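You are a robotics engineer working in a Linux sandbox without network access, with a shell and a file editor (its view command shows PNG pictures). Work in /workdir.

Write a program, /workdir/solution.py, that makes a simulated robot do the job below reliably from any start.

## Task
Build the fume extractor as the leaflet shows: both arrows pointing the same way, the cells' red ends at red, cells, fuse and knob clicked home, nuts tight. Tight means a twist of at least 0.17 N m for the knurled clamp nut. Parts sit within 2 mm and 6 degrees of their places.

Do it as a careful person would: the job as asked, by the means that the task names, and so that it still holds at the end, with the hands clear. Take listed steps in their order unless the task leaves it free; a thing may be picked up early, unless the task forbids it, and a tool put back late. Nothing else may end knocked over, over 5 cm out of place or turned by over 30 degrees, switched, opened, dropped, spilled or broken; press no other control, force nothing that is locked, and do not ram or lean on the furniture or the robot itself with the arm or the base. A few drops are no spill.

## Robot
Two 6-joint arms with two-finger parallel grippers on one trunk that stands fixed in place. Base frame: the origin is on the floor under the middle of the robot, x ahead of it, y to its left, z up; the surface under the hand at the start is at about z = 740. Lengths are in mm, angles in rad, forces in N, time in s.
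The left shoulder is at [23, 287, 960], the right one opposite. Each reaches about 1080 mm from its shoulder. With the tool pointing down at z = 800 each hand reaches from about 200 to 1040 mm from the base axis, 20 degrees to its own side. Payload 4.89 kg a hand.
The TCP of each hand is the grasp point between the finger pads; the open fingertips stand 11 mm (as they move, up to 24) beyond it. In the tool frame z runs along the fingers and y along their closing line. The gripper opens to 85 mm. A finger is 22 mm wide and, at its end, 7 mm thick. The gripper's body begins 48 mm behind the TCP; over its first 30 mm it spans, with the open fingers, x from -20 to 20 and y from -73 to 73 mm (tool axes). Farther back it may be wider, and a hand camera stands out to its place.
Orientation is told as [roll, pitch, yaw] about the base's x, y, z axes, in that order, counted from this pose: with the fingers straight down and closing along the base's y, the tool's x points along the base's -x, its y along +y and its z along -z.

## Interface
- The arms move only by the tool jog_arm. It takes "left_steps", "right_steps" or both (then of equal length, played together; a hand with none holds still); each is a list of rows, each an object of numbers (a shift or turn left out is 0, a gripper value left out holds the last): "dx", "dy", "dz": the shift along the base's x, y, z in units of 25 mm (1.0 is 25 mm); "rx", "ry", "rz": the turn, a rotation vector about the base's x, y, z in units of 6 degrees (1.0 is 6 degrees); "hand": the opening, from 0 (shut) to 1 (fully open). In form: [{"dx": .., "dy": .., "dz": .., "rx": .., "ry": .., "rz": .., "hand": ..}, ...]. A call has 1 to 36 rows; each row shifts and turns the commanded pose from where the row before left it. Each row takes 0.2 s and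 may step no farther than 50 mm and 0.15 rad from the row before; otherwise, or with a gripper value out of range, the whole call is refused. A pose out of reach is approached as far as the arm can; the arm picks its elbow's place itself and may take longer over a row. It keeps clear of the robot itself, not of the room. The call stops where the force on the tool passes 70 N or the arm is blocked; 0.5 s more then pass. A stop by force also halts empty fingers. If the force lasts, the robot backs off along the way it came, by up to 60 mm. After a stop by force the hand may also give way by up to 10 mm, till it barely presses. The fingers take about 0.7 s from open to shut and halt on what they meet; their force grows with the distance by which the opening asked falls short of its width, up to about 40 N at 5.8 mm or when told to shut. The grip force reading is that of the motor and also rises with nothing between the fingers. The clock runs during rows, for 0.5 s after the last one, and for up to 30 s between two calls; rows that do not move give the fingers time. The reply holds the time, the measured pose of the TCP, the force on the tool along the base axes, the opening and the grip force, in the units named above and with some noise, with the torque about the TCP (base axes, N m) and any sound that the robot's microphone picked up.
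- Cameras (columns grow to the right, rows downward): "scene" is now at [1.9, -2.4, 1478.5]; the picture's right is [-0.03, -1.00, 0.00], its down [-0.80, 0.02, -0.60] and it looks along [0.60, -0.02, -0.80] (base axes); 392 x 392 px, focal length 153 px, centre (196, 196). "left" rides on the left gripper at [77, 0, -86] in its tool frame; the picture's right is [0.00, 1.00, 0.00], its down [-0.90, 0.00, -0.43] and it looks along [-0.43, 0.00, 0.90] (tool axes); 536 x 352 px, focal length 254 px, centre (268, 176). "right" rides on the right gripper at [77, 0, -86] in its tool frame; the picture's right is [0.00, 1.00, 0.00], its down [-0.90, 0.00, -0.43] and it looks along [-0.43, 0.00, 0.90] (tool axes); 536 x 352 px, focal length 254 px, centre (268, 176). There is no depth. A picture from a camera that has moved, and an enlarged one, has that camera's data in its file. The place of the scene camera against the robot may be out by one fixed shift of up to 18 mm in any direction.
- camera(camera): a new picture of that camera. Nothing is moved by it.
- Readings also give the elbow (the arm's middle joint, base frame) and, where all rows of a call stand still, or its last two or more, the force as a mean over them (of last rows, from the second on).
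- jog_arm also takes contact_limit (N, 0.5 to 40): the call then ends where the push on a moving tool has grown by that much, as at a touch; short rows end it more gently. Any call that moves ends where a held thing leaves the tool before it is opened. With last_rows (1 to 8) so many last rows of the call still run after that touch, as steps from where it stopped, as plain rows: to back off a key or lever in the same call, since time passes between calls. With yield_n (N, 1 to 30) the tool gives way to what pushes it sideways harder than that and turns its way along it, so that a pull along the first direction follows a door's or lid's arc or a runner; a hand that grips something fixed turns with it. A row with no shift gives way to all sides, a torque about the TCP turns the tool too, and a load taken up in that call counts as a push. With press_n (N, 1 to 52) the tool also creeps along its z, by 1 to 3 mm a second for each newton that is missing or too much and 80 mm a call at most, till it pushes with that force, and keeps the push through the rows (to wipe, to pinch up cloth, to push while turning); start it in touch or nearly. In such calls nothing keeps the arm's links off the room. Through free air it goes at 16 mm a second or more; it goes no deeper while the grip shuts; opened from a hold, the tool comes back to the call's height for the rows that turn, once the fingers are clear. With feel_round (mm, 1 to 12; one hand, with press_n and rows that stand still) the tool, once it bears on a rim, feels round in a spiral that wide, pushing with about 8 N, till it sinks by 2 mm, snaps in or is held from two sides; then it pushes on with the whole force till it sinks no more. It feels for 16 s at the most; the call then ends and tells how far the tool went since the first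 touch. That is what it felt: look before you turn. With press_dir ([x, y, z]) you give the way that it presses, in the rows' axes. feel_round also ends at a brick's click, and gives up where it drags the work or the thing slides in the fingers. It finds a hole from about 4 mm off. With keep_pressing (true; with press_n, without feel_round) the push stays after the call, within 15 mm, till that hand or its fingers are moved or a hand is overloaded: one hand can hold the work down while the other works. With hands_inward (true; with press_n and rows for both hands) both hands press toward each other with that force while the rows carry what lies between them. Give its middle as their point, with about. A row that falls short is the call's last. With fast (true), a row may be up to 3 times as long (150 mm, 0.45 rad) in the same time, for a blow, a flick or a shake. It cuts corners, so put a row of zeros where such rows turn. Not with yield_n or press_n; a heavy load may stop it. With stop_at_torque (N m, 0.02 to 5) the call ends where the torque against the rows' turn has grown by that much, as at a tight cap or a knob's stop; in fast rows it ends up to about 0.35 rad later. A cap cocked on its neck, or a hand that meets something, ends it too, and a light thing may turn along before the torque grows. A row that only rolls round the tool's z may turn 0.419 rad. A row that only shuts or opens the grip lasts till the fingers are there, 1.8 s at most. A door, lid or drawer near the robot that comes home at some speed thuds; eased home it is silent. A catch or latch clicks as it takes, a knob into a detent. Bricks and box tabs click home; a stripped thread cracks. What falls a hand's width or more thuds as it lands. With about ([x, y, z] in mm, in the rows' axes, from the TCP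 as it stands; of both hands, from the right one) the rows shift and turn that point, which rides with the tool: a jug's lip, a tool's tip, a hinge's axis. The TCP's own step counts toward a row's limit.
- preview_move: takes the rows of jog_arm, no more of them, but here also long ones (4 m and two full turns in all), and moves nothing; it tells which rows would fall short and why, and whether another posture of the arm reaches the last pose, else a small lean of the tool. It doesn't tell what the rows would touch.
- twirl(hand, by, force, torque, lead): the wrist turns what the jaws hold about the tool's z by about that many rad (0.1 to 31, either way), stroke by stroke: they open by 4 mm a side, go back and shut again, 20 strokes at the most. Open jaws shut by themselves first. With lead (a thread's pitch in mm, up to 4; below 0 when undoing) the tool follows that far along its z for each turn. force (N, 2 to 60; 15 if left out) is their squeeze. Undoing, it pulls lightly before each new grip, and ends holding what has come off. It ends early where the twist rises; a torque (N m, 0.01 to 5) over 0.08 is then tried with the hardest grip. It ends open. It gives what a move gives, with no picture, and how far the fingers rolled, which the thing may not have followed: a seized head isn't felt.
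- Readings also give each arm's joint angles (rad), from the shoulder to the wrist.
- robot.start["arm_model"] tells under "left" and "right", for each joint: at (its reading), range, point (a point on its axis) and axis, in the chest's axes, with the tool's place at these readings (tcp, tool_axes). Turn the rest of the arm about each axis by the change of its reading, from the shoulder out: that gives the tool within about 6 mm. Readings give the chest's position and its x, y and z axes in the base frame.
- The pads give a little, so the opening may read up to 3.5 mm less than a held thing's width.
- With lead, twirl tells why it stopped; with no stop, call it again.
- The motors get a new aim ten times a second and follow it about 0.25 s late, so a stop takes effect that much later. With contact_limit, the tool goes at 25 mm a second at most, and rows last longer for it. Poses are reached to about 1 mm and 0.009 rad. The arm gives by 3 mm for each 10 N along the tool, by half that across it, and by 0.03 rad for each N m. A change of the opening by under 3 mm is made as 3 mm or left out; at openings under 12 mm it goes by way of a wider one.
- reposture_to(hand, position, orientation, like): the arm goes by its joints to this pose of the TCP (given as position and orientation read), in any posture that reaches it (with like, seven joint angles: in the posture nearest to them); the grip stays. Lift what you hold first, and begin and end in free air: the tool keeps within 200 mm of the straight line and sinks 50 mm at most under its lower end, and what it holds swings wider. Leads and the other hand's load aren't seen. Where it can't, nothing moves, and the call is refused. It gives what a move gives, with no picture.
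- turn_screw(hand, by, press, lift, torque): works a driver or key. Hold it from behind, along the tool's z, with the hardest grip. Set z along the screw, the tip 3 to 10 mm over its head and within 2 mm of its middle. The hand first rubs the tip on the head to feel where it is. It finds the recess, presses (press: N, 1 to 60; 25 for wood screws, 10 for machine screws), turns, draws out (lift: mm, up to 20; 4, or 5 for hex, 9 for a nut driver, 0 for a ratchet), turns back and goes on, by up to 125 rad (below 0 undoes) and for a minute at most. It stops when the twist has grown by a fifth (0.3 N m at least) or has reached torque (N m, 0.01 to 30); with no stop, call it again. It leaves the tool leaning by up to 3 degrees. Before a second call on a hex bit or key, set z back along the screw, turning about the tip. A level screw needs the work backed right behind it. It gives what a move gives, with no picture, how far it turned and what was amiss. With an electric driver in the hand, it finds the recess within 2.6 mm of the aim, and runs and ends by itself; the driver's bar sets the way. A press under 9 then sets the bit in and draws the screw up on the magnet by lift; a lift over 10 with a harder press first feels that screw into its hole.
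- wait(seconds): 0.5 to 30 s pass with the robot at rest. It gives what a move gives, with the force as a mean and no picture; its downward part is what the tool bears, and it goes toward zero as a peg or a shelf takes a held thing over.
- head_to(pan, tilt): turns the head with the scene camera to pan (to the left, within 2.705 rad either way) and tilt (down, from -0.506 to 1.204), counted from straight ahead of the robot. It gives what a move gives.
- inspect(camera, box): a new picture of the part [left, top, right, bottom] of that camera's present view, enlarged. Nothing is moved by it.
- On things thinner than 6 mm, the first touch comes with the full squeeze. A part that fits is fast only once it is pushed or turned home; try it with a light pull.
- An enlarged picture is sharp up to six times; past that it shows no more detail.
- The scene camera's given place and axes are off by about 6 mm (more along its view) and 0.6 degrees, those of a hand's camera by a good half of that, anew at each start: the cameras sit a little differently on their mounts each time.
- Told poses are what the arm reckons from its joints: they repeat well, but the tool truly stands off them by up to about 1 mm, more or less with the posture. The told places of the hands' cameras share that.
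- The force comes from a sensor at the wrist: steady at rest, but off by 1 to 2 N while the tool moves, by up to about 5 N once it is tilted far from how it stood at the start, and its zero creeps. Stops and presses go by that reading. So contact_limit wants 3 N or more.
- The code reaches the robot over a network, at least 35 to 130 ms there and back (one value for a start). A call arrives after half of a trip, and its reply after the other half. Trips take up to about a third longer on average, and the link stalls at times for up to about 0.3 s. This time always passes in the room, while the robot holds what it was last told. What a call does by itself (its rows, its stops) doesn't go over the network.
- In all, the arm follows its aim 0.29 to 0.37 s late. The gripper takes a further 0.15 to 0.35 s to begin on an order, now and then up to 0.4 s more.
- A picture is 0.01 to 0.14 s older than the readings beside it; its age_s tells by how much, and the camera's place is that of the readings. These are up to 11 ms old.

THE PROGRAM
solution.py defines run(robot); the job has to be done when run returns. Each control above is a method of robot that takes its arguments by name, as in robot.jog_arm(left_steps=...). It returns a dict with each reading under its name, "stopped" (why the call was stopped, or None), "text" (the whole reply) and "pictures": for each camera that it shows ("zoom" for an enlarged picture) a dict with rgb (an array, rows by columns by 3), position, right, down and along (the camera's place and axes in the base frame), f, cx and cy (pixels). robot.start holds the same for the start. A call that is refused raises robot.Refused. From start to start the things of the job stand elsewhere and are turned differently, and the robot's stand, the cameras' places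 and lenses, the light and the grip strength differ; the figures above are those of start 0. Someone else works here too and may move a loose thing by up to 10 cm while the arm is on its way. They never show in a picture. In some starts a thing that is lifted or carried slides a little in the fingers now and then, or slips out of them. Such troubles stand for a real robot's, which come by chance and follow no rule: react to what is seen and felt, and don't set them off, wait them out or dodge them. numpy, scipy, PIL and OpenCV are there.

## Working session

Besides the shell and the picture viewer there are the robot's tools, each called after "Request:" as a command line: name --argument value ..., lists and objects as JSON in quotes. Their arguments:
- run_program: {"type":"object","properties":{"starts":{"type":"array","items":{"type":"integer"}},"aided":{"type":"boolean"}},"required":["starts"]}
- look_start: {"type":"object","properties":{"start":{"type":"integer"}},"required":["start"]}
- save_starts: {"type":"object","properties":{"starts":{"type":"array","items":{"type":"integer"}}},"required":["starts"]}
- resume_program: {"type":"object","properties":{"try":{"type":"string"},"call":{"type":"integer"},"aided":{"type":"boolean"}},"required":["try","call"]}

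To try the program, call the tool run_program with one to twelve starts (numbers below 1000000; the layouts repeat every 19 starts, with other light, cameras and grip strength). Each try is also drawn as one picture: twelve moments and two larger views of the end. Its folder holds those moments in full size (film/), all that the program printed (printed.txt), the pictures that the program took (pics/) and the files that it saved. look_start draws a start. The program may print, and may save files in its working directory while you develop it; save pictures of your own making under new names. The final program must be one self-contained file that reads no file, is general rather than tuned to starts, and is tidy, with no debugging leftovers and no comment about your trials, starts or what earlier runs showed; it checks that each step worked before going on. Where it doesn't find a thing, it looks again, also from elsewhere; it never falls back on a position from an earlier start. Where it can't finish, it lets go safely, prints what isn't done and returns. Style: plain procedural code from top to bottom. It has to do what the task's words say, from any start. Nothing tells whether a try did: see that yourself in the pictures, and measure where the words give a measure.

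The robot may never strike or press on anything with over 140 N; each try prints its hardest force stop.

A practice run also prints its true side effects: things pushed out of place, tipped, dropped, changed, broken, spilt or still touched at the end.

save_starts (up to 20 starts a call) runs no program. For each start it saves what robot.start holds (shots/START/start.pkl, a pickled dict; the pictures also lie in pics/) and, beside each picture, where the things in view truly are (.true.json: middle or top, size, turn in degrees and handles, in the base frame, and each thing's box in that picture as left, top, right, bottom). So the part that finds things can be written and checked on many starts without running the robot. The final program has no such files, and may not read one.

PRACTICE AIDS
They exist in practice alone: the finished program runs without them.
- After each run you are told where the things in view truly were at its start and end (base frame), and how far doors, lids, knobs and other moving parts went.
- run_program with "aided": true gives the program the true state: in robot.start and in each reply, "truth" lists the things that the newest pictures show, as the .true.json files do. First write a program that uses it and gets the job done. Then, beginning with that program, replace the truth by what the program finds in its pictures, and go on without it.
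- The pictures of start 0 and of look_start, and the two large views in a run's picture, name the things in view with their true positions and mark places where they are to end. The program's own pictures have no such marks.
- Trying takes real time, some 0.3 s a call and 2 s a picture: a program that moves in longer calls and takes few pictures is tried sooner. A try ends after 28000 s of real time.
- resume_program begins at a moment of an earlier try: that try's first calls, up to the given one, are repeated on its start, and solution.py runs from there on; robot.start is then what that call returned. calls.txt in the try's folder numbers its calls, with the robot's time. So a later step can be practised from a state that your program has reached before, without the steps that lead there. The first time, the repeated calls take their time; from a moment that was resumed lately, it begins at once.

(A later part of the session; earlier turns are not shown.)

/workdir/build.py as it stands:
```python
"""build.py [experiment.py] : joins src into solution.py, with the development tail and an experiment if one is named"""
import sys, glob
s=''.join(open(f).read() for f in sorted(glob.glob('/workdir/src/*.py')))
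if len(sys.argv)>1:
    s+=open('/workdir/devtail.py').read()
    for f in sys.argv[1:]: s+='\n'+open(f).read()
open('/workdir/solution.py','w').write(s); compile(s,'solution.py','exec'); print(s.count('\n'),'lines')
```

Request:
run_program --starts '[215,347,246,316,211,336,344,396,366,362,324,331]'

```text
start 215: the program ran to its end; ended at 1205 s after 665 calls; force stops 0; side effects: none; picture: runs/047_start215/film.png
truly, at the start (base frame, mm): wire guard middle [543.0, 205.0, 780.0], turned 0.0 degrees; dust filter middle [645.0, 205.0, 780.0], turned 0.0 degrees; pleated filter middle [735.0, 205.0, 780.0], turned 0.0 degrees; carbon filter middle [499.0, 205.0, 780.0], turned 0.0 degrees; fan insert middle [593.0, 205.0, 780.0], turned 0.0 degrees; wire guard middle [689.0, 205.0, 780.0], turned 0.0 degrees; duct cover middle [679.0, -184.0, 764.0], turned -77.0 degrees; lithium cell middle [585.0, -115.0, 763.0], turned -90.0 degrees; lithium cell middle [545.0, -115.0, 763.0], turned -90.0 degrees; yellow towel middle [611.0, 431.0, 762.0], its own corners [[663.0, 542.0, 747.0], [567.0, 530.0, 741.0], [550.0, 473.0, 749.0], [689.0, 339.0, 741.0]], 20% lying open; extractor housing middle [623.0, 45.0, 787.0], turned -90.0 degrees; extractor kit board middle [621.0, 45.0, 752.0], turned -90.0 degrees; extractor leaflet middle [892.0, 15.0, 873.0], turned -92.0 degrees; teal t-shirt middle [568.0, -529.0, 786.0], its own corners (two of the hem, then the upper outer ends) [[469.0, -486.0, 742.0], [501.0, -505.0, 741.0], [471.0, -569.0, 770.0], [471.0, -554.0, 744.0]], the middle of its top edge [626.0, -550.0, 818.0], 12% lying open
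truly, at the end (base frame, mm): wire guard middle [655.0, 108.0, 785.0], turned 90.0 degrees; dust filter middle [655.0, 90.0, 785.0], turned 90.0 degrees; pleated filter middle [655.0, 66.0, 785.0], turned 90.0 degrees; carbon filter middle [655.0, 41.0, 785.0], turned 90.0 degrees; fan insert middle [654.0, 10.0, 785.0], turned -91.0 degrees; wire guard middle [655.0, -19.0, 785.0], turned 90.0 degrees; duct cover middle [654.0, 45.0, 829.0], turned 90.0 degrees; lithium cell middle [595.0, 81.0, 768.0], turned -90.0 degrees; knurled clamp nut middle [694.0, 103.0, 828.0], turned 20.0 degrees; lithium cell middle [562.0, 81.0, 768.0], turned -90.0 degrees; knurled clamp nut middle [615.0, -13.0, 828.0], turned -176.0 degrees; flat fuse middle [573.0, 17.0, 786.0], turned 90.0 degrees; speed control knob middle [573.0, -13.0, 784.0], turned 108.0 degrees; teal t-shirt middle [568.0, -529.0, 786.0], its own corners (two of the hem, then the upper outer ends) [[469.0, -486.0, 742.0], [501.0, -505.0, 741.0], [471.0, -569.0, 770.0], [471.0, -554.0, 744.0]], the middle of its top edge [626.0, -550.0, 818.0], 12% lying open; yellow towel middle [611.0, 431.0, 762.0], its own corners [[663.0, 542.0, 747.0], [567.0, 530.0, 741.0], [550.0, 473.0, 749.0], [689.0, 339.0, 741.0]], 20% lying open
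The fume extractor is built.
t 1205 real 1289 notes survey(fan) fasten(cell) fasten(fuse) fasten(knob)

start 347: the program ran to its end; ended at 1258 s after 680 calls; force stops 0; side effects: none; picture: runs/047_start347/film.png
truly, at the start (base frame, mm): wire guard middle [543.0, 55.0, 780.0], turned 0.0 degrees; dust filter middle [645.0, 55.0, 780.0], turned 0.0 degrees; pleated filter middle [735.0, 55.0, 780.0], turned 0.0 degrees; carbon filter middle [499.0, 55.0, 780.0], turned 0.0 degrees; fan insert middle [589.0, 112.0, 780.0], turned -115.0 degrees; wire guard middle [689.0, 55.0, 780.0], turned 0.0 degrees; duct cover middle [689.0, -265.0, 771.0], turned 0.0 degrees; lithium cell middle [586.0, -265.0, 763.0], turned -90.0 degrees; knurled clamp nut middle [461.0, -238.0, 749.0], turned -10.0 degrees; lithium cell middle [524.0, -252.0, 759.0], turned -32.0 degrees; knurled clamp nut middle [444.0, -364.0, 748.0], turned -56.0 degrees; speed control knob middle [438.0, -200.0, 748.0], turned -89.0 degrees; yellow towel middle [611.0, 281.0, 762.0], its own corners [[663.0, 392.0, 747.0], [567.0, 380.0, 741.0], [550.0, 323.0, 749.0], [689.0, 189.0, 741.0]], 20% lying open; teal t-shirt middle [568.0, -679.0, 786.0], its own corners (two of the hem, then the upper outer ends) [[469.0, -636.0, 742.0], [501.0, -654.0, 741.0], [471.0, -718.0, 770.0], [471.0, -704.0, 744.0]], the middle of its top edge [626.0, -700.0, 818.0], 12% lying open; extractor housing middle [623.0, -105.0, 787.0], turned -90.0 degrees; extractor kit board middle [621.0, -105.0, 752.0], turned -90.0 degrees
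truly, at the end (base frame, mm): wire guard middle [656.0, -41.0, 785.0], turned 90.0 degrees; dust filter middle [656.0, -59.0, 785.0], turned 90.0 degrees; pleated filter middle [656.0, -83.0, 785.0], turned 90.0 degrees; carbon filter middle [655.0, -109.0, 785.0], turned 90.0 degrees; fan insert middle [656.0, -140.0, 785.0], turned -90.0 degrees; wire guard middle [656.0, -168.0, 785.0], turned 90.0 degrees; duct cover middle [655.0, -105.0, 829.0], turned 90.0 degrees; lithium cell middle [595.0, -68.0, 768.0], turned -90.0 degrees; knurled clamp nut middle [616.0, -163.0, 828.0], turned 121.0 degrees; lithium cell middle [562.0, -68.0, 768.0], turned -90.0 degrees; knurled clamp nut middle [695.0, -47.0, 828.0], turned 111.0 degrees; flat fuse middle [573.0, -132.0, 786.0], turned 90.0 degrees; speed control knob middle [573.0, -162.0, 784.0], turned -143.0 degrees; teal t-shirt middle [568.0, -679.0, 786.0], its own corners (two of the hem, then the upper outer ends) [[469.0, -636.0, 742.0], [501.0, -654.0, 741.0], [471.0, -718.0, 770.0], [471.0, -704.0, 744.0]], the middle of its top edge [626.0, -700.0, 818.0], 12% lying open; yellow towel middle [611.0, 281.0, 762.0], its own corners [[663.0, 392.0, 747.0], [567.0, 380.0, 741.0], [550.0, 323.0, 749.0], [689.0, 189.0, 741.0]], 20% lying open
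The fume extractor is built.
t 1258 real 1365 notes survey(fan) put_down(cell) rearrange(cell) fasten(cell) fasten(fuse)

start 246: the program ran to its end; ended at 1233 s after 631 calls; force stops 0; side effects: none; picture: runs/047_start246/film.png
truly, at the start (base frame, mm): wire guard middle [643.0, 255.0, 780.0], turned 0.0 degrees; dust filter middle [745.0, 255.0, 780.0], turned 0.0 degrees; pleated filter middle [835.0, 255.0, 780.0], turned 0.0 degrees; carbon filter middle [599.0, 255.0, 780.0], turned 0.0 degrees; fan insert middle [843.0, 88.0, 780.0], turned 172.0 degrees; wire guard middle [789.0, 255.0, 780.0], turned 0.0 degrees; duct cover middle [792.0, -92.0, 771.0], turned 66.0 degrees; lithium cell middle [685.0, -65.0, 763.0], turned -90.0 degrees; knurled clamp nut middle [521.0, -53.0, 748.0], turned -100.0 degrees; lithium cell middle [645.0, -65.0, 763.0], turned -90.0 degrees; knurled clamp nut middle [562.0, -124.0, 749.0], turned 174.0 degrees; flat fuse middle [599.0, 55.0, 761.0], turned -90.0 degrees; speed control knob middle [532.0, -1.0, 748.0], turned 47.0 degrees; yellow towel middle [711.0, 481.0, 762.0], its own corners [[763.0, 592.0, 747.0], [667.0, 580.0, 741.0], [650.0, 523.0, 749.0], [789.0, 389.0, 741.0]], 20% lying open; teal t-shirt middle [668.0, -479.0, 786.0], its own corners (two of the hem, then the upper outer ends) [[569.0, -436.0, 742.0], [601.0, -455.0, 741.0], [571.0, -519.0, 770.0], [571.0, -504.0, 744.0]], the middle of its top edge [726.0, -500.0, 818.0], 12% lying open
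truly, at the end (base frame, mm): wire guard middle [755.0, 158.0, 785.0], turned 90.0 degrees; dust filter middle [756.0, 140.0, 785.0], turned 90.0 degrees; pleated filter middle [755.0, 117.0, 785.0], turned 90.0 degrees; carbon filter middle [755.0, 91.0, 785.0], turned 90.0 degrees; fan insert middle [755.0, 60.0, 785.0], turned -90.0 degrees; wire guard middle [756.0, 31.0, 785.0], turned 90.0 degrees; duct cover middle [755.0, 95.0, 829.0], turned 90.0 degrees; lithium cell middle [695.0, 131.0, 768.0], turned -90.0 degrees; knurled clamp nut middle [716.0, 37.0, 828.0], turned -11.0 degrees; lithium cell middle [662.0, 131.0, 768.0], turned -90.0 degrees; knurled clamp nut middle [795.0, 153.0, 828.0], turned 62.0 degrees; flat fuse middle [673.0, 67.0, 786.0], turned -90.0 degrees; speed control knob middle [673.0, 37.0, 784.0], turned 121.0 degrees; yellow towel middle [711.0, 481.0, 762.0], its own corners [[763.0, 592.0, 747.0], [667.0, 580.0, 741.0], [650.0, 523.0, 749.0], [789.0, 389.0, 741.0]], 20% lying open; teal t-shirt middle [668.0, -479.0, 786.0], its own corners (two of the hem, then the upper outer ends) [[569.0, -436.0, 742.0], [601.0, -455.0, 741.0], [571.0, -519.0, 770.0], [571.0, -504.0, 744.0]], the middle of its top edge [726.0, -500.0, 818.0], 12% lying open
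The fume extractor is built.
t 1234 real 1376 notes survey(fan) fasten(cell) take(knob) study(knob) survey(knob)

start 316: the program ran to its end; ended at 1198 s after 687 calls; force stops 0; side effects: none; picture: runs/047_start316/film.png
truly, at the start (base frame, mm): wire guard middle [693.0, 155.0, 780.0], turned 0.0 degrees; dust filter middle [795.0, 155.0, 780.0], turned 0.0 degrees; pleated filter middle [885.0, 155.0, 780.0], turned 0.0 degrees; carbon filter middle [649.0, 155.0, 780.0], turned 0.0 degrees; fan insert middle [743.0, 155.0, 780.0], turned 0.0 degrees; wire guard middle [839.0, 155.0, 780.0], turned 0.0 degrees; duct cover middle [839.0, -165.0, 771.0], turned 0.0 degrees; lithium cell middle [735.0, -165.0, 763.0], turned -90.0 degrees; knurled clamp nut middle [573.0, -149.0, 748.0], turned 45.0 degrees; lithium cell middle [695.0, -165.0, 763.0], turned -90.0 degrees; knurled clamp nut middle [580.0, -215.0, 748.0], turned -66.0 degrees; flat fuse middle [669.0, -62.0, 752.0], turned 86.0 degrees; speed control knob middle [642.0, -109.0, 758.0], turned -80.0 degrees; teal t-shirt middle [718.0, -579.0, 786.0], its own corners (two of the hem, then the upper outer ends) [[619.0, -536.0, 742.0], [651.0, -554.0, 741.0], [621.0, -618.0, 770.0], [621.0, -604.0, 744.0]], the middle of its top edge [776.0, -600.0, 818.0], 12% lying open; yellow towel middle [761.0, 381.0, 762.0], its own corners [[813.0, 493.0, 747.0], [717.0, 480.0, 741.0], [700.0, 423.0, 749.0], [839.0, 289.0, 741.0]], 20% lying open
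truly, at the end (base frame, mm): wire guard middle [805.0, 60.0, 785.0], turned 90.0 degrees; dust filter middle [806.0, 41.0, 785.0], turned 90.0 degrees; pleated filter middle [806.0, 18.0, 785.0], turned 90.0 degrees; carbon filter middle [805.0, -8.0, 785.0], turned 90.0 degrees; fan insert middle [805.0, -40.0, 785.0], turned -90.0 degrees; wire guard middle [806.0, -68.0, 785.0], turned 90.0 degrees; duct cover middle [805.0, -4.0, 829.0], turned 90.0 degrees; lithium cell middle [745.0, 32.0, 768.0], turned -90.0 degrees; knurled clamp nut middle [766.0, -62.0, 828.0], turned 165.0 degrees; lithium cell middle [712.0, 32.0, 768.0], turned -90.0 degrees; knurled clamp nut middle [845.0, 54.0, 828.0], turned 70.0 degrees; flat fuse middle [724.0, -32.0, 786.0], turned 90.0 degrees; speed control knob middle [724.0, -62.0, 784.0], turned -164.0 degrees; yellow towel middle [761.0, 381.0, 762.0], its own corners [[813.0, 493.0, 747.0], [717.0, 480.0, 741.0], [700.0, 423.0, 749.0], [839.0, 289.0, 741.0]], 20% lying open; teal t-shirt middle [718.0, -579.0, 786.0], its own corners (two of the hem, then the upper outer ends) [[619.0, -536.0, 742.0], [651.0, -554.0, 741.0], [621.0, -618.0, 770.0], [621.0, -604.0, 744.0]], the middle of its top edge [776.0, -600.0, 818.0], 12% lying open
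The fume extractor is built.
t 1198 real 1386 notes survey(fan) fasten(cell) put_down(fuse) rearrange(fuse) fasten(fuse)

start 211: the program ran to its end; ended at 1410 s after 745 calls; force stops 0; side effects: none; picture: runs/047_start211/film.png
truly, at the start (base frame, mm): wire guard middle [593.0, 155.0, 780.0], turned 0.0 degrees; dust filter middle [695.0, 155.0, 780.0], turned 0.0 degrees; pleated filter middle [785.0, 155.0, 780.0], turned 0.0 degrees; carbon filter middle [549.0, 155.0, 780.0], turned 0.0 degrees; fan insert middle [634.0, 259.0, 753.0], turned 83.0 degrees; wire guard middle [739.0, 155.0, 780.0], turned 0.0 degrees; duct cover middle [739.0, -165.0, 771.0], turned 0.0 degrees; lithium cell middle [635.0, -165.0, 763.0], turned -90.0 degrees; knurled clamp nut middle [549.0, -145.0, 758.0], turned -90.0 degrees; lithium cell middle [595.0, -165.0, 763.0], turned -90.0 degrees; knurled clamp nut middle [507.0, -273.0, 748.0], turned 150.0 degrees; flat fuse middle [527.0, -51.0, 752.0], turned -170.0 degrees; speed control knob middle [549.0, -97.0, 758.0], turned -90.0 degrees; yellow towel middle [662.0, 381.0, 761.0], its own corners [[713.0, 492.0, 747.0], [617.0, 480.0, 741.0], [600.0, 423.0, 749.0], [741.0, 282.0, 741.0]], 21% lying open; extractor housing middle [673.0, -5.0, 787.0], turned -90.0 degrees; extractor kit board middle [671.0, -5.0, 752.0], turned -90.0 degrees
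truly, at the end (base frame, mm): wire guard middle [705.0, 59.0, 785.0], turned 90.0 degrees; dust filter middle [706.0, 41.0, 785.0], turned 90.0 degrees; fan insert middle [705.0, -40.0, 785.0], turned -90.0 degrees; wire guard middle [705.0, -68.0, 785.0], turned 90.0 degrees; duct cover middle [705.0, -5.0, 829.0], turned 90.0 degrees; lithium cell middle [645.0, 31.0, 768.0], turned -90.0 degrees; knurled clamp nut middle [666.0, -63.0, 828.0], turned 30.0 degrees; lithium cell middle [612.0, 31.0, 768.0], turned -90.0 degrees; knurled clamp nut middle [745.0, 53.0, 828.0], turned -88.0 degrees; flat fuse middle [623.0, -33.0, 786.0], turned 90.0 degrees; speed control knob middle [623.0, -63.0, 784.0], turned 3.0 degrees; teal t-shirt middle [618.0, -579.0, 786.0], its own corners (two of the hem, then the upper outer ends) [[519.0, -536.0, 742.0], [551.0, -555.0, 741.0], [521.0, -619.0, 770.0], [521.0, -604.0, 744.0]], the middle of its top edge [676.0, -600.0, 818.0], 12% lying open; yellow towel middle [662.0, 381.0, 761.0], its own corners [[713.0, 492.0, 747.0], [617.0, 480.0, 741.0], [600.0, 423.0, 749.0], [741.0, 282.0, 741.0]], 21% lying open
The fume extractor is built.
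t 1410 real 1398 notes survey(fan) put_down(fan) rearrange(fan) fasten(cell) put_down(fuse) rearrange(fuse) fasten(fuse) put_in(nut) put_down(nut) take(nut) study(nut) survey(nut)

start 336: the program ran to its end; ended at 1174 s after 654 calls; force stops 0; side effects: none; picture: runs/047_start336/film.png
truly, at the start (base frame, mm): wire guard middle [543.0, 205.0, 780.0], turned 0.0 degrees; dust filter middle [645.0, 205.0, 780.0], turned 0.0 degrees; pleated filter middle [735.0, 205.0, 780.0], turned 0.0 degrees; carbon filter middle [499.0, 205.0, 780.0], turned 0.0 degrees; fan insert middle [600.0, 170.0, 780.0], turned 89.0 degrees; wire guard middle [689.0, 205.0, 780.0], turned 0.0 degrees; duct cover middle [689.0, -115.0, 771.0], turned 0.0 degrees; lithium cell middle [585.0, -115.0, 763.0], turned -90.0 degrees; lithium cell middle [503.0, -99.0, 759.0], turned -80.0 degrees; speed control knob middle [444.0, -57.0, 748.0], turned 78.0 degrees; yellow towel middle [611.0, 431.0, 762.0], its own corners [[663.0, 542.0, 747.0], [567.0, 530.0, 741.0], [550.0, 473.0, 749.0], [689.0, 339.0, 741.0]], 20% lying open; extractor housing middle [623.0, 45.0, 787.0], turned -90.0 degrees; extractor kit board middle [621.0, 45.0, 752.0], turned -90.0 degrees; teal t-shirt middle [568.0, -529.0, 786.0], its own corners (two of the hem, then the upper outer ends) [[469.0, -486.0, 742.0], [501.0, -505.0, 741.0], [471.0, -569.0, 770.0], [471.0, -554.0, 744.0]], the middle of its top edge [626.0, -550.0, 818.0], 12% lying open
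truly, at the end (base frame, mm): wire guard middle [656.0, 109.0, 785.0], turned 90.0 degrees; dust filter middle [656.0, 91.0, 785.0], turned 90.0 degrees; pleated filter middle [655.0, 67.0, 785.0], turned 90.0 degrees; carbon filter middle [656.0, 41.0, 785.0], turned 90.0 degrees; fan insert middle [656.0, 10.0, 785.0], turned -90.0 degrees; wire guard middle [656.0, -18.0, 785.0], turned 90.0 degrees; duct cover middle [656.0, 45.0, 829.0], turned 90.0 degrees; lithium cell middle [596.0, 82.0, 768.0], turned -90.0 degrees; knurled clamp nut middle [616.0, -12.0, 828.0], turned 119.0 degrees; lithium cell middle [563.0, 82.0, 768.0], turned -90.0 degrees; knurled clamp nut middle [695.0, 103.0, 828.0], turned -51.0 degrees; flat fuse middle [573.0, 18.0, 786.0], turned 90.0 degrees; speed control knob middle [573.0, -12.0, 784.0], turned -1.0 degrees; yellow towel middle [611.0, 431.0, 762.0], its own corners [[663.0, 542.0, 747.0], [567.0, 530.0, 741.0], [550.0, 473.0, 749.0], [689.0, 339.0, 741.0]], 20% lying open; teal t-shirt middle [568.0, -529.0, 786.0], its own corners (two of the hem, then the upper outer ends) [[469.0, -486.0, 742.0], [501.0, -505.0, 741.0], [471.0, -569.0, 770.0], [471.0, -554.0, 744.0]], the middle of its top edge [626.0, -550.0, 818.0], 12% lying open
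The fume extractor is built.
t 1174 real 1282 notes survey(fan) fasten(cell) fasten(fuse)

start 344: the program ran to its end; ended at 1255 s after 686 calls; force stops 0; side effects: none; picture: runs/047_start344/film.png
truly, at the start (base frame, mm): wire guard middle [593.0, 155.0, 780.0], turned 0.0 degrees; dust filter middle [695.0, 155.0, 780.0], turned 0.0 degrees; pleated filter middle [785.0, 155.0, 780.0], turned 0.0 degrees; carbon filter middle [549.0, 155.0, 780.0], turned 0.0 degrees; fan insert middle [634.0, 259.0, 753.0], turned 83.0 degrees; wire guard middle [739.0, 155.0, 780.0], turned 0.0 degrees; duct cover middle [739.0, -165.0, 771.0], turned 0.0 degrees; lithium cell middle [635.0, -165.0, 763.0], turned -90.0 degrees; knurled clamp nut middle [549.0, -145.0, 758.0], turned -90.0 degrees; lithium cell middle [595.0, -165.0, 763.0], turned -90.0 degrees; flat fuse middle [527.0, -51.0, 752.0], turned -170.0 degrees; speed control knob middle [549.0, -97.0, 758.0], turned -90.0 degrees; extractor housing middle [673.0, -5.0, 787.0], turned -90.0 degrees; teal t-shirt middle [618.0, -579.0, 786.0], its own corners (two of the hem, then the upper outer ends) [[519.0, -536.0, 742.0], [551.0, -555.0, 741.0], [521.0, -619.0, 770.0], [521.0, -604.0, 744.0]], the middle of its top edge [676.0, -600.0, 818.0], 12% lying open; extractor kit board middle [671.0, -5.0, 752.0], turned -90.0 degrees; yellow towel middle [662.0, 381.0, 761.0], its own corners [[713.0, 492.0, 747.0], [617.0, 480.0, 741.0], [600.0, 423.0, 749.0], [741.0, 282.0, 741.0]], 21% lying open
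truly, at the end (base frame, mm): wire guard middle [705.0, 59.0, 785.0], turned 90.0 degrees; dust filter middle [706.0, 40.0, 785.0], turned 90.0 degrees; pleated filter middle [706.0, 17.0, 785.0], turned 90.0 degrees; carbon filter middle [706.0, -9.0, 785.0], turned 90.0 degrees; fan insert middle [705.0, -41.0, 785.0], turned -90.0 degrees; wire guard middle [706.0, -69.0, 785.0], turned 90.0 degrees; duct cover middle [705.0, -5.0, 829.0], turned 90.0 degrees; lithium cell middle [645.0, 31.0, 768.0], turned -90.0 degrees; knurled clamp nut middle [666.0, -63.0, 828.0], turned 17.0 degrees; lithium cell middle [612.0, 31.0, 768.0], turned -91.0 degrees; knurled clamp nut middle [745.0, 53.0, 828.0], turned -82.0 degrees; flat fuse middle [623.0, -33.0, 786.0], turned 90.0 degrees; speed control knob middle [623.0, -63.0, 784.0], turned -2.0 degrees; teal t-shirt middle [618.0, -579.0, 786.0], its own corners (two of the hem, then the upper outer ends) [[519.0, -536.0, 742.0], [551.0, -555.0, 741.0], [521.0, -619.0, 770.0], [521.0, -604.0, 744.0]], the middle of its top edge [676.0, -600.0, 818.0], 12% lying open; yellow towel middle [662.0, 381.0, 761.0], its own corners [[713.0, 492.0, 747.0], [617.0, 480.0, 741.0], [600.0, 423.0, 749.0], [741.0, 281.0, 741.0]], 21% lying open
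The fume extractor is built.
t 1255 real 1398 notes survey(fan) put_down(fan) rearrange(fan) fasten(cell) put_down(fuse) rearrange(fuse) fasten(fuse)

start 396: the program ran to its end; ended at 1257 s after 684 calls; force stops 0; side effects: none; picture: runs/047_start396/film.png
truly, at the start (base frame, mm): wire guard middle [693.0, 255.0, 780.0], turned 0.0 degrees; dust filter middle [795.0, 255.0, 780.0], turned 0.0 degrees; pleated filter middle [885.0, 255.0, 780.0], turned 0.0 degrees; carbon filter middle [649.0, 255.0, 780.0], turned 0.0 degrees; fan insert middle [743.0, 255.0, 780.0], turned 0.0 degrees; wire guard middle [839.0, 255.0, 780.0], turned 0.0 degrees; duct cover middle [839.0, -65.0, 771.0], turned 0.0 degrees; lithium cell middle [735.0, -65.0, 763.0], turned -90.0 degrees; knurled clamp nut middle [601.0, -67.0, 748.0], turned -35.0 degrees; lithium cell middle [695.0, -65.0, 763.0], turned -90.0 degrees; knurled clamp nut middle [608.0, -150.0, 748.0], turned -90.0 degrees; flat fuse middle [638.0, 83.0, 752.0], turned 4.0 degrees; speed control knob middle [583.0, 10.0, 748.0], turned 175.0 degrees; teal t-shirt middle [718.0, -479.0, 786.0], its own corners (two of the hem, then the upper outer ends) [[619.0, -436.0, 742.0], [651.0, -455.0, 741.0], [621.0, -519.0, 770.0], [621.0, -504.0, 744.0]], the middle of its top edge [776.0, -500.0, 818.0], 12% lying open; yellow towel middle [761.0, 481.0, 762.0], its own corners [[813.0, 592.0, 747.0], [717.0, 580.0, 741.0], [700.0, 523.0, 749.0], [839.0, 389.0, 741.0]], 20% lying open; extractor housing middle [773.0, 95.0, 787.0], turned -90.0 degrees
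truly, at the end (base frame, mm): wire guard middle [804.0, 158.0, 785.0], turned 90.0 degrees; dust filter middle [805.0, 140.0, 785.0], turned 90.0 degrees; pleated filter middle [805.0, 116.0, 785.0], turned 90.0 degrees; carbon filter middle [804.0, 90.0, 785.0], turned 90.0 degrees; fan insert middle [804.0, 59.0, 785.0], turned -90.0 degrees; wire guard middle [804.0, 31.0, 785.0], turned 90.0 degrees; duct cover middle [805.0, 94.0, 829.0], turned -90.0 degrees; lithium cell middle [745.0, 131.0, 768.0], turned -90.0 degrees; knurled clamp nut middle [765.0, 37.0, 828.0], turned 31.0 degrees; lithium cell middle [712.0, 131.0, 768.0], turned -90.0 degrees; knurled clamp nut middle [844.0, 153.0, 828.0], turned 74.0 degrees; flat fuse middle [723.0, 67.0, 786.0], turned 89.0 degrees; speed control knob middle [723.0, 37.0, 784.0], turned 81.0 degrees; yellow towel middle [761.0, 481.0, 762.0], its own corners [[813.0, 592.0, 747.0], [717.0, 580.0, 741.0], [700.0, 523.0, 749.0], [839.0, 389.0, 741.0]], 20% lying open; teal t-shirt middle [718.0, -479.0, 786.0], its own corners (two of the hem, then the upper outer ends) [[619.0, -436.0, 742.0], [651.0, -455.0, 741.0], [621.0, -519.0, 770.0], [621.0, -504.0, 744.0]], the middle of its top edge [776.0, -500.0, 818.0], 12% lying open
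The fume extractor is built.
t 1257 real 1294 notes survey(fan) fasten(cell) fasten(fuse) put_down(cover) rearrange(cover)

start 366: the program ran to its end; ended at 1288 s after 650 calls; force stops 0; side effects: none; picture: runs/047_start366/film.png
truly, at the start (base frame, mm): wire guard middle [543.0, 55.0, 780.0], turned 0.0 degrees; dust filter middle [645.0, 55.0, 780.0], turned 0.0 degrees; pleated filter middle [735.0, 55.0, 780.0], turned 0.0 degrees; carbon filter middle [499.0, 55.0, 780.0], turned 0.0 degrees; fan insert middle [589.0, 112.0, 780.0], turned -115.0 degrees; wire guard middle [689.0, 55.0, 780.0], turned 0.0 degrees; duct cover middle [689.0, -265.0, 771.0], turned 0.0 degrees; lithium cell middle [586.0, -265.0, 763.0], turned -90.0 degrees; knurled clamp nut middle [461.0, -238.0, 749.0], turned -10.0 degrees; lithium cell middle [524.0, -252.0, 759.0], turned -32.0 degrees; knurled clamp nut middle [444.0, -364.0, 748.0], turned -56.0 degrees; flat fuse middle [435.0, -110.0, 742.0], turned 179.0 degrees; speed control knob middle [438.0, -200.0, 748.0], turned -89.0 degrees; yellow towel middle [611.0, 281.0, 762.0], its own corners [[663.0, 392.0, 747.0], [567.0, 380.0, 741.0], [550.0, 323.0, 749.0], [689.0, 189.0, 741.0]], 20% lying open; extractor housing middle [623.0, -105.0, 787.0], turned -90.0 degrees; extractor kit board middle [621.0, -105.0, 752.0], turned -90.0 degrees
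truly, at the end (base frame, mm): wire guard middle [655.0, -41.0, 785.0], turned 90.0 degrees; dust filter middle [656.0, -60.0, 785.0], turned 90.0 degrees; pleated filter middle [655.0, -83.0, 785.0], turned 90.0 degrees; carbon filter middle [655.0, -109.0, 785.0], turned 90.0 degrees; fan insert middle [655.0, -141.0, 785.0], turned -90.0 degrees; wire guard middle [655.0, -168.0, 785.0], turned 90.0 degrees; duct cover middle [655.0, -104.0, 829.0], turned 90.0 degrees; lithium cell middle [595.0, -69.0, 768.0], turned -90.0 degrees; knurled clamp nut middle [695.0, -47.0, 828.0], turned 150.0 degrees; lithium cell middle [562.0, -69.0, 768.0], turned -90.0 degrees; knurled clamp nut middle [616.0, -163.0, 828.0], turned 50.0 degrees; flat fuse middle [573.0, -133.0, 786.0], turned 90.0 degrees; speed control knob middle [573.0, -163.0, 784.0], turned -20.0 degrees; teal t-shirt middle [568.0, -679.0, 786.0], its own corners (two of the hem, then the upper outer ends) [[469.0, -636.0, 742.0], [501.0, -654.0, 741.0], [471.0, -718.0, 770.0], [471.0, -704.0, 744.0]], the middle of its top edge [626.0, -700.0, 818.0], 12% lying open; yellow towel middle [611.0, 281.0, 762.0], its own corners [[663.0, 392.0, 747.0], [567.0, 380.0, 741.0], [550.0, 323.0, 749.0], [689.0, 189.0, 741.0]], 20% lying open
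The fume extractor is built.
t 1288 real 1345 notes survey(fan) fasten(cell) put_down(cell) rearrange(cell) fasten(fuse) fasten(knob) put_in(nut) put_down(nut)

start 362: the program ran to its end; ended at 1358 s after 716 calls; force stops 0; side effects: none; picture: runs/047_start362/film.png
truly, at the start (base frame, mm): wire guard middle [643.0, 205.0, 780.0], turned 0.0 degrees; dust filter middle [745.0, 205.0, 780.0], turned 0.0 degrees; pleated filter middle [835.0, 205.0, 780.0], turned 0.0 degrees; carbon filter middle [599.0, 205.0, 780.0], turned 0.0 degrees; fan insert middle [693.0, 205.0, 780.0], turned 0.0 degrees; wire guard middle [789.0, 205.0, 780.0], turned 0.0 degrees; duct cover middle [789.0, -115.0, 771.0], turned 0.0 degrees; lithium cell middle [685.0, -115.0, 763.0], turned -90.0 degrees; knurled clamp nut middle [502.0, -124.0, 748.0], turned -126.0 degrees; lithium cell middle [625.0, -122.0, 759.0], turned -169.0 degrees; knurled clamp nut middle [539.0, -202.0, 748.0], turned 66.0 degrees; flat fuse middle [525.0, -46.0, 742.0], turned -100.0 degrees; speed control knob middle [606.0, -60.0, 758.0], turned -147.0 degrees; yellow towel middle [711.0, 431.0, 762.0], its own corners [[763.0, 542.0, 747.0], [667.0, 530.0, 741.0], [650.0, 473.0, 749.0], [789.0, 339.0, 741.0]], 20% lying open; extractor housing middle [723.0, 45.0, 787.0], turned -90.0 degrees; extractor kit board middle [721.0, 45.0, 752.0], turned -90.0 degrees
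truly, at the end (base frame, mm): wire guard middle [755.0, 109.0, 785.0], turned 90.0 degrees; dust filter middle [756.0, 90.0, 785.0], turned 90.0 degrees; pleated filter middle [756.0, 66.0, 785.0], turned 90.0 degrees; carbon filter middle [755.0, 40.0, 785.0], turned 90.0 degrees; fan insert middle [756.0, 9.0, 785.0], turned -90.0 degrees; wire guard middle [756.0, -18.0, 785.0], turned 90.0 degrees; duct cover middle [755.0, 45.0, 829.0], turned 90.0 degrees; lithium cell middle [695.0, 81.0, 768.0], turned -90.0 degrees; knurled clamp nut middle [716.0, -13.0, 828.0], turned -6.0 degrees; lithium cell middle [662.0, 81.0, 768.0], turned -90.0 degrees; knurled clamp nut middle [795.0, 103.0, 828.0], turned -151.0 degrees; flat fuse middle [673.0, 17.0, 786.0], turned -90.0 degrees; speed control knob middle [673.0, -13.0, 784.0], turned -110.0 degrees; teal t-shirt middle [668.0, -529.0, 786.0], its own corners (two of the hem, then the upper outer ends) [[569.0, -486.0, 742.0], [601.0, -505.0, 741.0], [571.0, -569.0, 770.0], [571.0, -554.0, 744.0]], the middle of its top edge [726.0, -550.0, 818.0], 12% lying open; yellow towel middle [711.0, 431.0, 762.0], its own corners [[763.0, 542.0, 747.0], [667.0, 530.0, 741.0], [650.0, 473.0, 749.0], [789.0, 339.0, 741.0]], 20% lying open
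The fume extractor is built.
t 1358 real 1328 notes survey(fan) fasten(cell) put_down(cell) rearrange(cell) put_in(fuse) put_down(fuse) put_down(fuse) rearrange(fuse) fasten(fuse)

start 324: the program ran to its end; ended at 1326 s after 724 calls; force stops 0; side effects: none; picture: runs/047_start324/film.png
truly, at the start (base frame, mm): wire guard middle [643.0, 205.0, 780.0], turned 0.0 degrees; dust filter middle [745.0, 205.0, 780.0], turned 0.0 degrees; pleated filter middle [835.0, 205.0, 780.0], turned 0.0 degrees; carbon filter middle [599.0, 205.0, 780.0], turned 0.0 degrees; fan insert middle [693.0, 205.0, 780.0], turned 0.0 degrees; wire guard middle [789.0, 205.0, 780.0], turned 0.0 degrees; duct cover middle [789.0, -115.0, 771.0], turned 0.0 degrees; lithium cell middle [685.0, -115.0, 763.0], turned -90.0 degrees; knurled clamp nut middle [502.0, -124.0, 748.0], turned -126.0 degrees; lithium cell middle [625.0, -122.0, 759.0], turned -169.0 degrees; flat fuse middle [525.0, -46.0, 742.0], turned -100.0 degrees; speed control knob middle [606.0, -60.0, 758.0], turned -147.0 degrees; teal t-shirt middle [668.0, -529.0, 786.0], its own corners (two of the hem, then the upper outer ends) [[569.0, -486.0, 742.0], [601.0, -504.0, 741.0], [571.0, -568.0, 770.0], [571.0, -554.0, 744.0]], the middle of its top edge [726.0, -550.0, 818.0], 12% lying open; yellow towel middle [711.0, 431.0, 762.0], its own corners [[763.0, 543.0, 747.0], [667.0, 530.0, 741.0], [650.0, 473.0, 749.0], [789.0, 339.0, 741.0]], 20% lying open; extractor housing middle [723.0, 45.0, 787.0], turned -90.0 degrees; extractor kit board middle [721.0, 45.0, 752.0], turned -90.0 degrees
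truly, at the end (base frame, mm): wire guard middle [756.0, 109.0, 785.0], turned 90.0 degrees; dust filter middle [756.0, 90.0, 785.0], turned 90.0 degrees; pleated filter middle [755.0, 67.0, 785.0], turned 90.0 degrees; carbon filter middle [756.0, 41.0, 785.0], turned 90.0 degrees; fan insert middle [756.0, 10.0, 785.0], turned -90.0 degrees; wire guard middle [756.0, -18.0, 785.0], turned 90.0 degrees; duct cover middle [755.0, 45.0, 829.0], turned 90.0 degrees; lithium cell middle [695.0, 81.0, 768.0], turned -90.0 degrees; knurled clamp nut middle [716.0, -12.0, 828.0], turned -12.0 degrees; lithium cell middle [662.0, 81.0, 768.0], turned -90.0 degrees; knurled clamp nut middle [795.0, 104.0, 828.0], turned -139.0 degrees; flat fuse middle [674.0, 17.0, 786.0], turned -90.0 degrees; speed control knob middle [674.0, -13.0, 784.0], turned -100.0 degrees; teal t-shirt middle [668.0, -529.0, 786.0], its own corners (two of the hem, then the upper outer ends) [[569.0, -486.0, 742.0], [601.0, -504.0, 741.0], [571.0, -568.0, 770.0], [571.0, -554.0, 744.0]], the middle of its top edge [726.0, -550.0, 818.0], 12% lying open; yellow towel middle [711.0, 431.0, 762.0], its own corners [[763.0, 543.0, 747.0], [667.0, 530.0, 741.0], [650.0, 473.0, 749.0], [789.0, 339.0, 741.0]], 20% lying open
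The fume extractor is built.
t 1326 real 1489 notes survey(fan) fasten(cell) put_down(cell) rearrange(cell) fasten(cell) fasten(fuse)

start 331: the program ran to its end; ended at 1190 s after 632 calls; force stops 0; side effects: none; picture: runs/047_start331/film.png
truly, at the start (base frame, mm): wire guard middle [593.0, 105.0, 780.0], turned 0.0 degrees; dust filter middle [695.0, 105.0, 780.0], turned 0.0 degrees; pleated filter middle [785.0, 105.0, 780.0], turned 0.0 degrees; carbon filter middle [549.0, 105.0, 780.0], turned 0.0 degrees; fan insert middle [643.0, 105.0, 780.0], turned 0.0 degrees; wire guard middle [739.0, 105.0, 780.0], turned 0.0 degrees; duct cover middle [739.0, -215.0, 771.0], turned 0.0 degrees; lithium cell middle [635.0, -215.0, 763.0], turned -90.0 degrees; lithium cell middle [595.0, -215.0, 763.0], turned -90.0 degrees; knurled clamp nut middle [550.0, -320.0, 748.0], turned 16.0 degrees; flat fuse middle [530.0, -92.0, 752.0], turned 92.0 degrees; speed control knob middle [500.0, -113.0, 748.0], turned -35.0 degrees; teal t-shirt middle [618.0, -629.0, 786.0], its own corners (two of the hem, then the upper outer ends) [[519.0, -586.0, 742.0], [551.0, -605.0, 741.0], [521.0, -669.0, 770.0], [521.0, -654.0, 744.0]], the middle of its top edge [676.0, -650.0, 818.0], 12% lying open; yellow towel middle [661.0, 331.0, 762.0], its own corners [[713.0, 442.0, 747.0], [617.0, 430.0, 741.0], [600.0, 373.0, 749.0], [739.0, 239.0, 741.0]], 20% lying open; extractor housing middle [673.0, -55.0, 787.0], turned -90.0 degrees; extractor kit board middle [671.0, -55.0, 752.0], turned -90.0 degrees
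truly, at the end (base frame, mm): wire guard middle [706.0, 9.0, 785.0], turned 90.0 degrees; dust filter middle [706.0, -10.0, 785.0], turned 90.0 degrees; fan insert middle [706.0, -91.0, 785.0], turned -90.0 degrees; wire guard middle [705.0, -119.0, 785.0], turned 90.0 degrees; duct cover middle [705.0, -55.0, 829.0], turned 90.0 degrees; lithium cell middle [645.0, -19.0, 768.0], turned -90.0 degrees; knurled clamp nut middle [745.0, 3.0, 828.0], turned -112.0 degrees; lithium cell middle [612.0, -19.0, 768.0], turned -90.0 degrees; knurled clamp nut middle [666.0, -113.0, 828.0], turned 141.0 degrees; flat fuse middle [623.0, -83.0, 786.0], turned 90.0 degrees; speed control knob middle [624.0, -113.0, 784.0], turned 28.0 degrees; yellow towel middle [661.0, 331.0, 762.0], its own corners [[713.0, 442.0, 747.0], [617.0, 430.0, 741.0], [600.0, 373.0, 749.0], [739.0, 239.0, 741.0]], 20% lying open; teal t-shirt middle [618.0, -629.0, 786.0], its own corners (two of the hem, then the upper outer ends) [[519.0, -586.0, 742.0], [551.0, -605.0, 741.0], [521.0, -669.0, 770.0], [521.0, -654.0, 744.0]], the middle of its top edge [676.0, -650.0, 818.0], 12% lying open
The fume extractor is built.
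t 1190 real 1314 notes survey(fan) fasten(fuse) take(nut) study(nut) survey(nut)
```

```bash
cd /workdir; for s in 215 347 246 316 211 336 344 396 366 362 324 331; do echo -n "$s:$(grep -c 'heard: snap' runs/047_start$s/log.txt)/$(grep -E 'twirl 0' runs/047_start$s/log.txt | grep -c 'rose to the torque') "; done; echo; python3 build.py; python3 unused.py; md5sum solution.py final_candidate1.txt
```

```text
215:4/2 347:4/2 246:4/2 316:4/2 211:4/2 336:4/2 344:4/2 396:4/2 366:4/2 362:4/2 324:4/2 331:4/2 
1823 lines
unused []
dups []
long lines []
[]
ab89493773f5392018e28141532a6e13  solution.py
ab89493773f5392018e28141532a6e13  final_candidate1.txt
```

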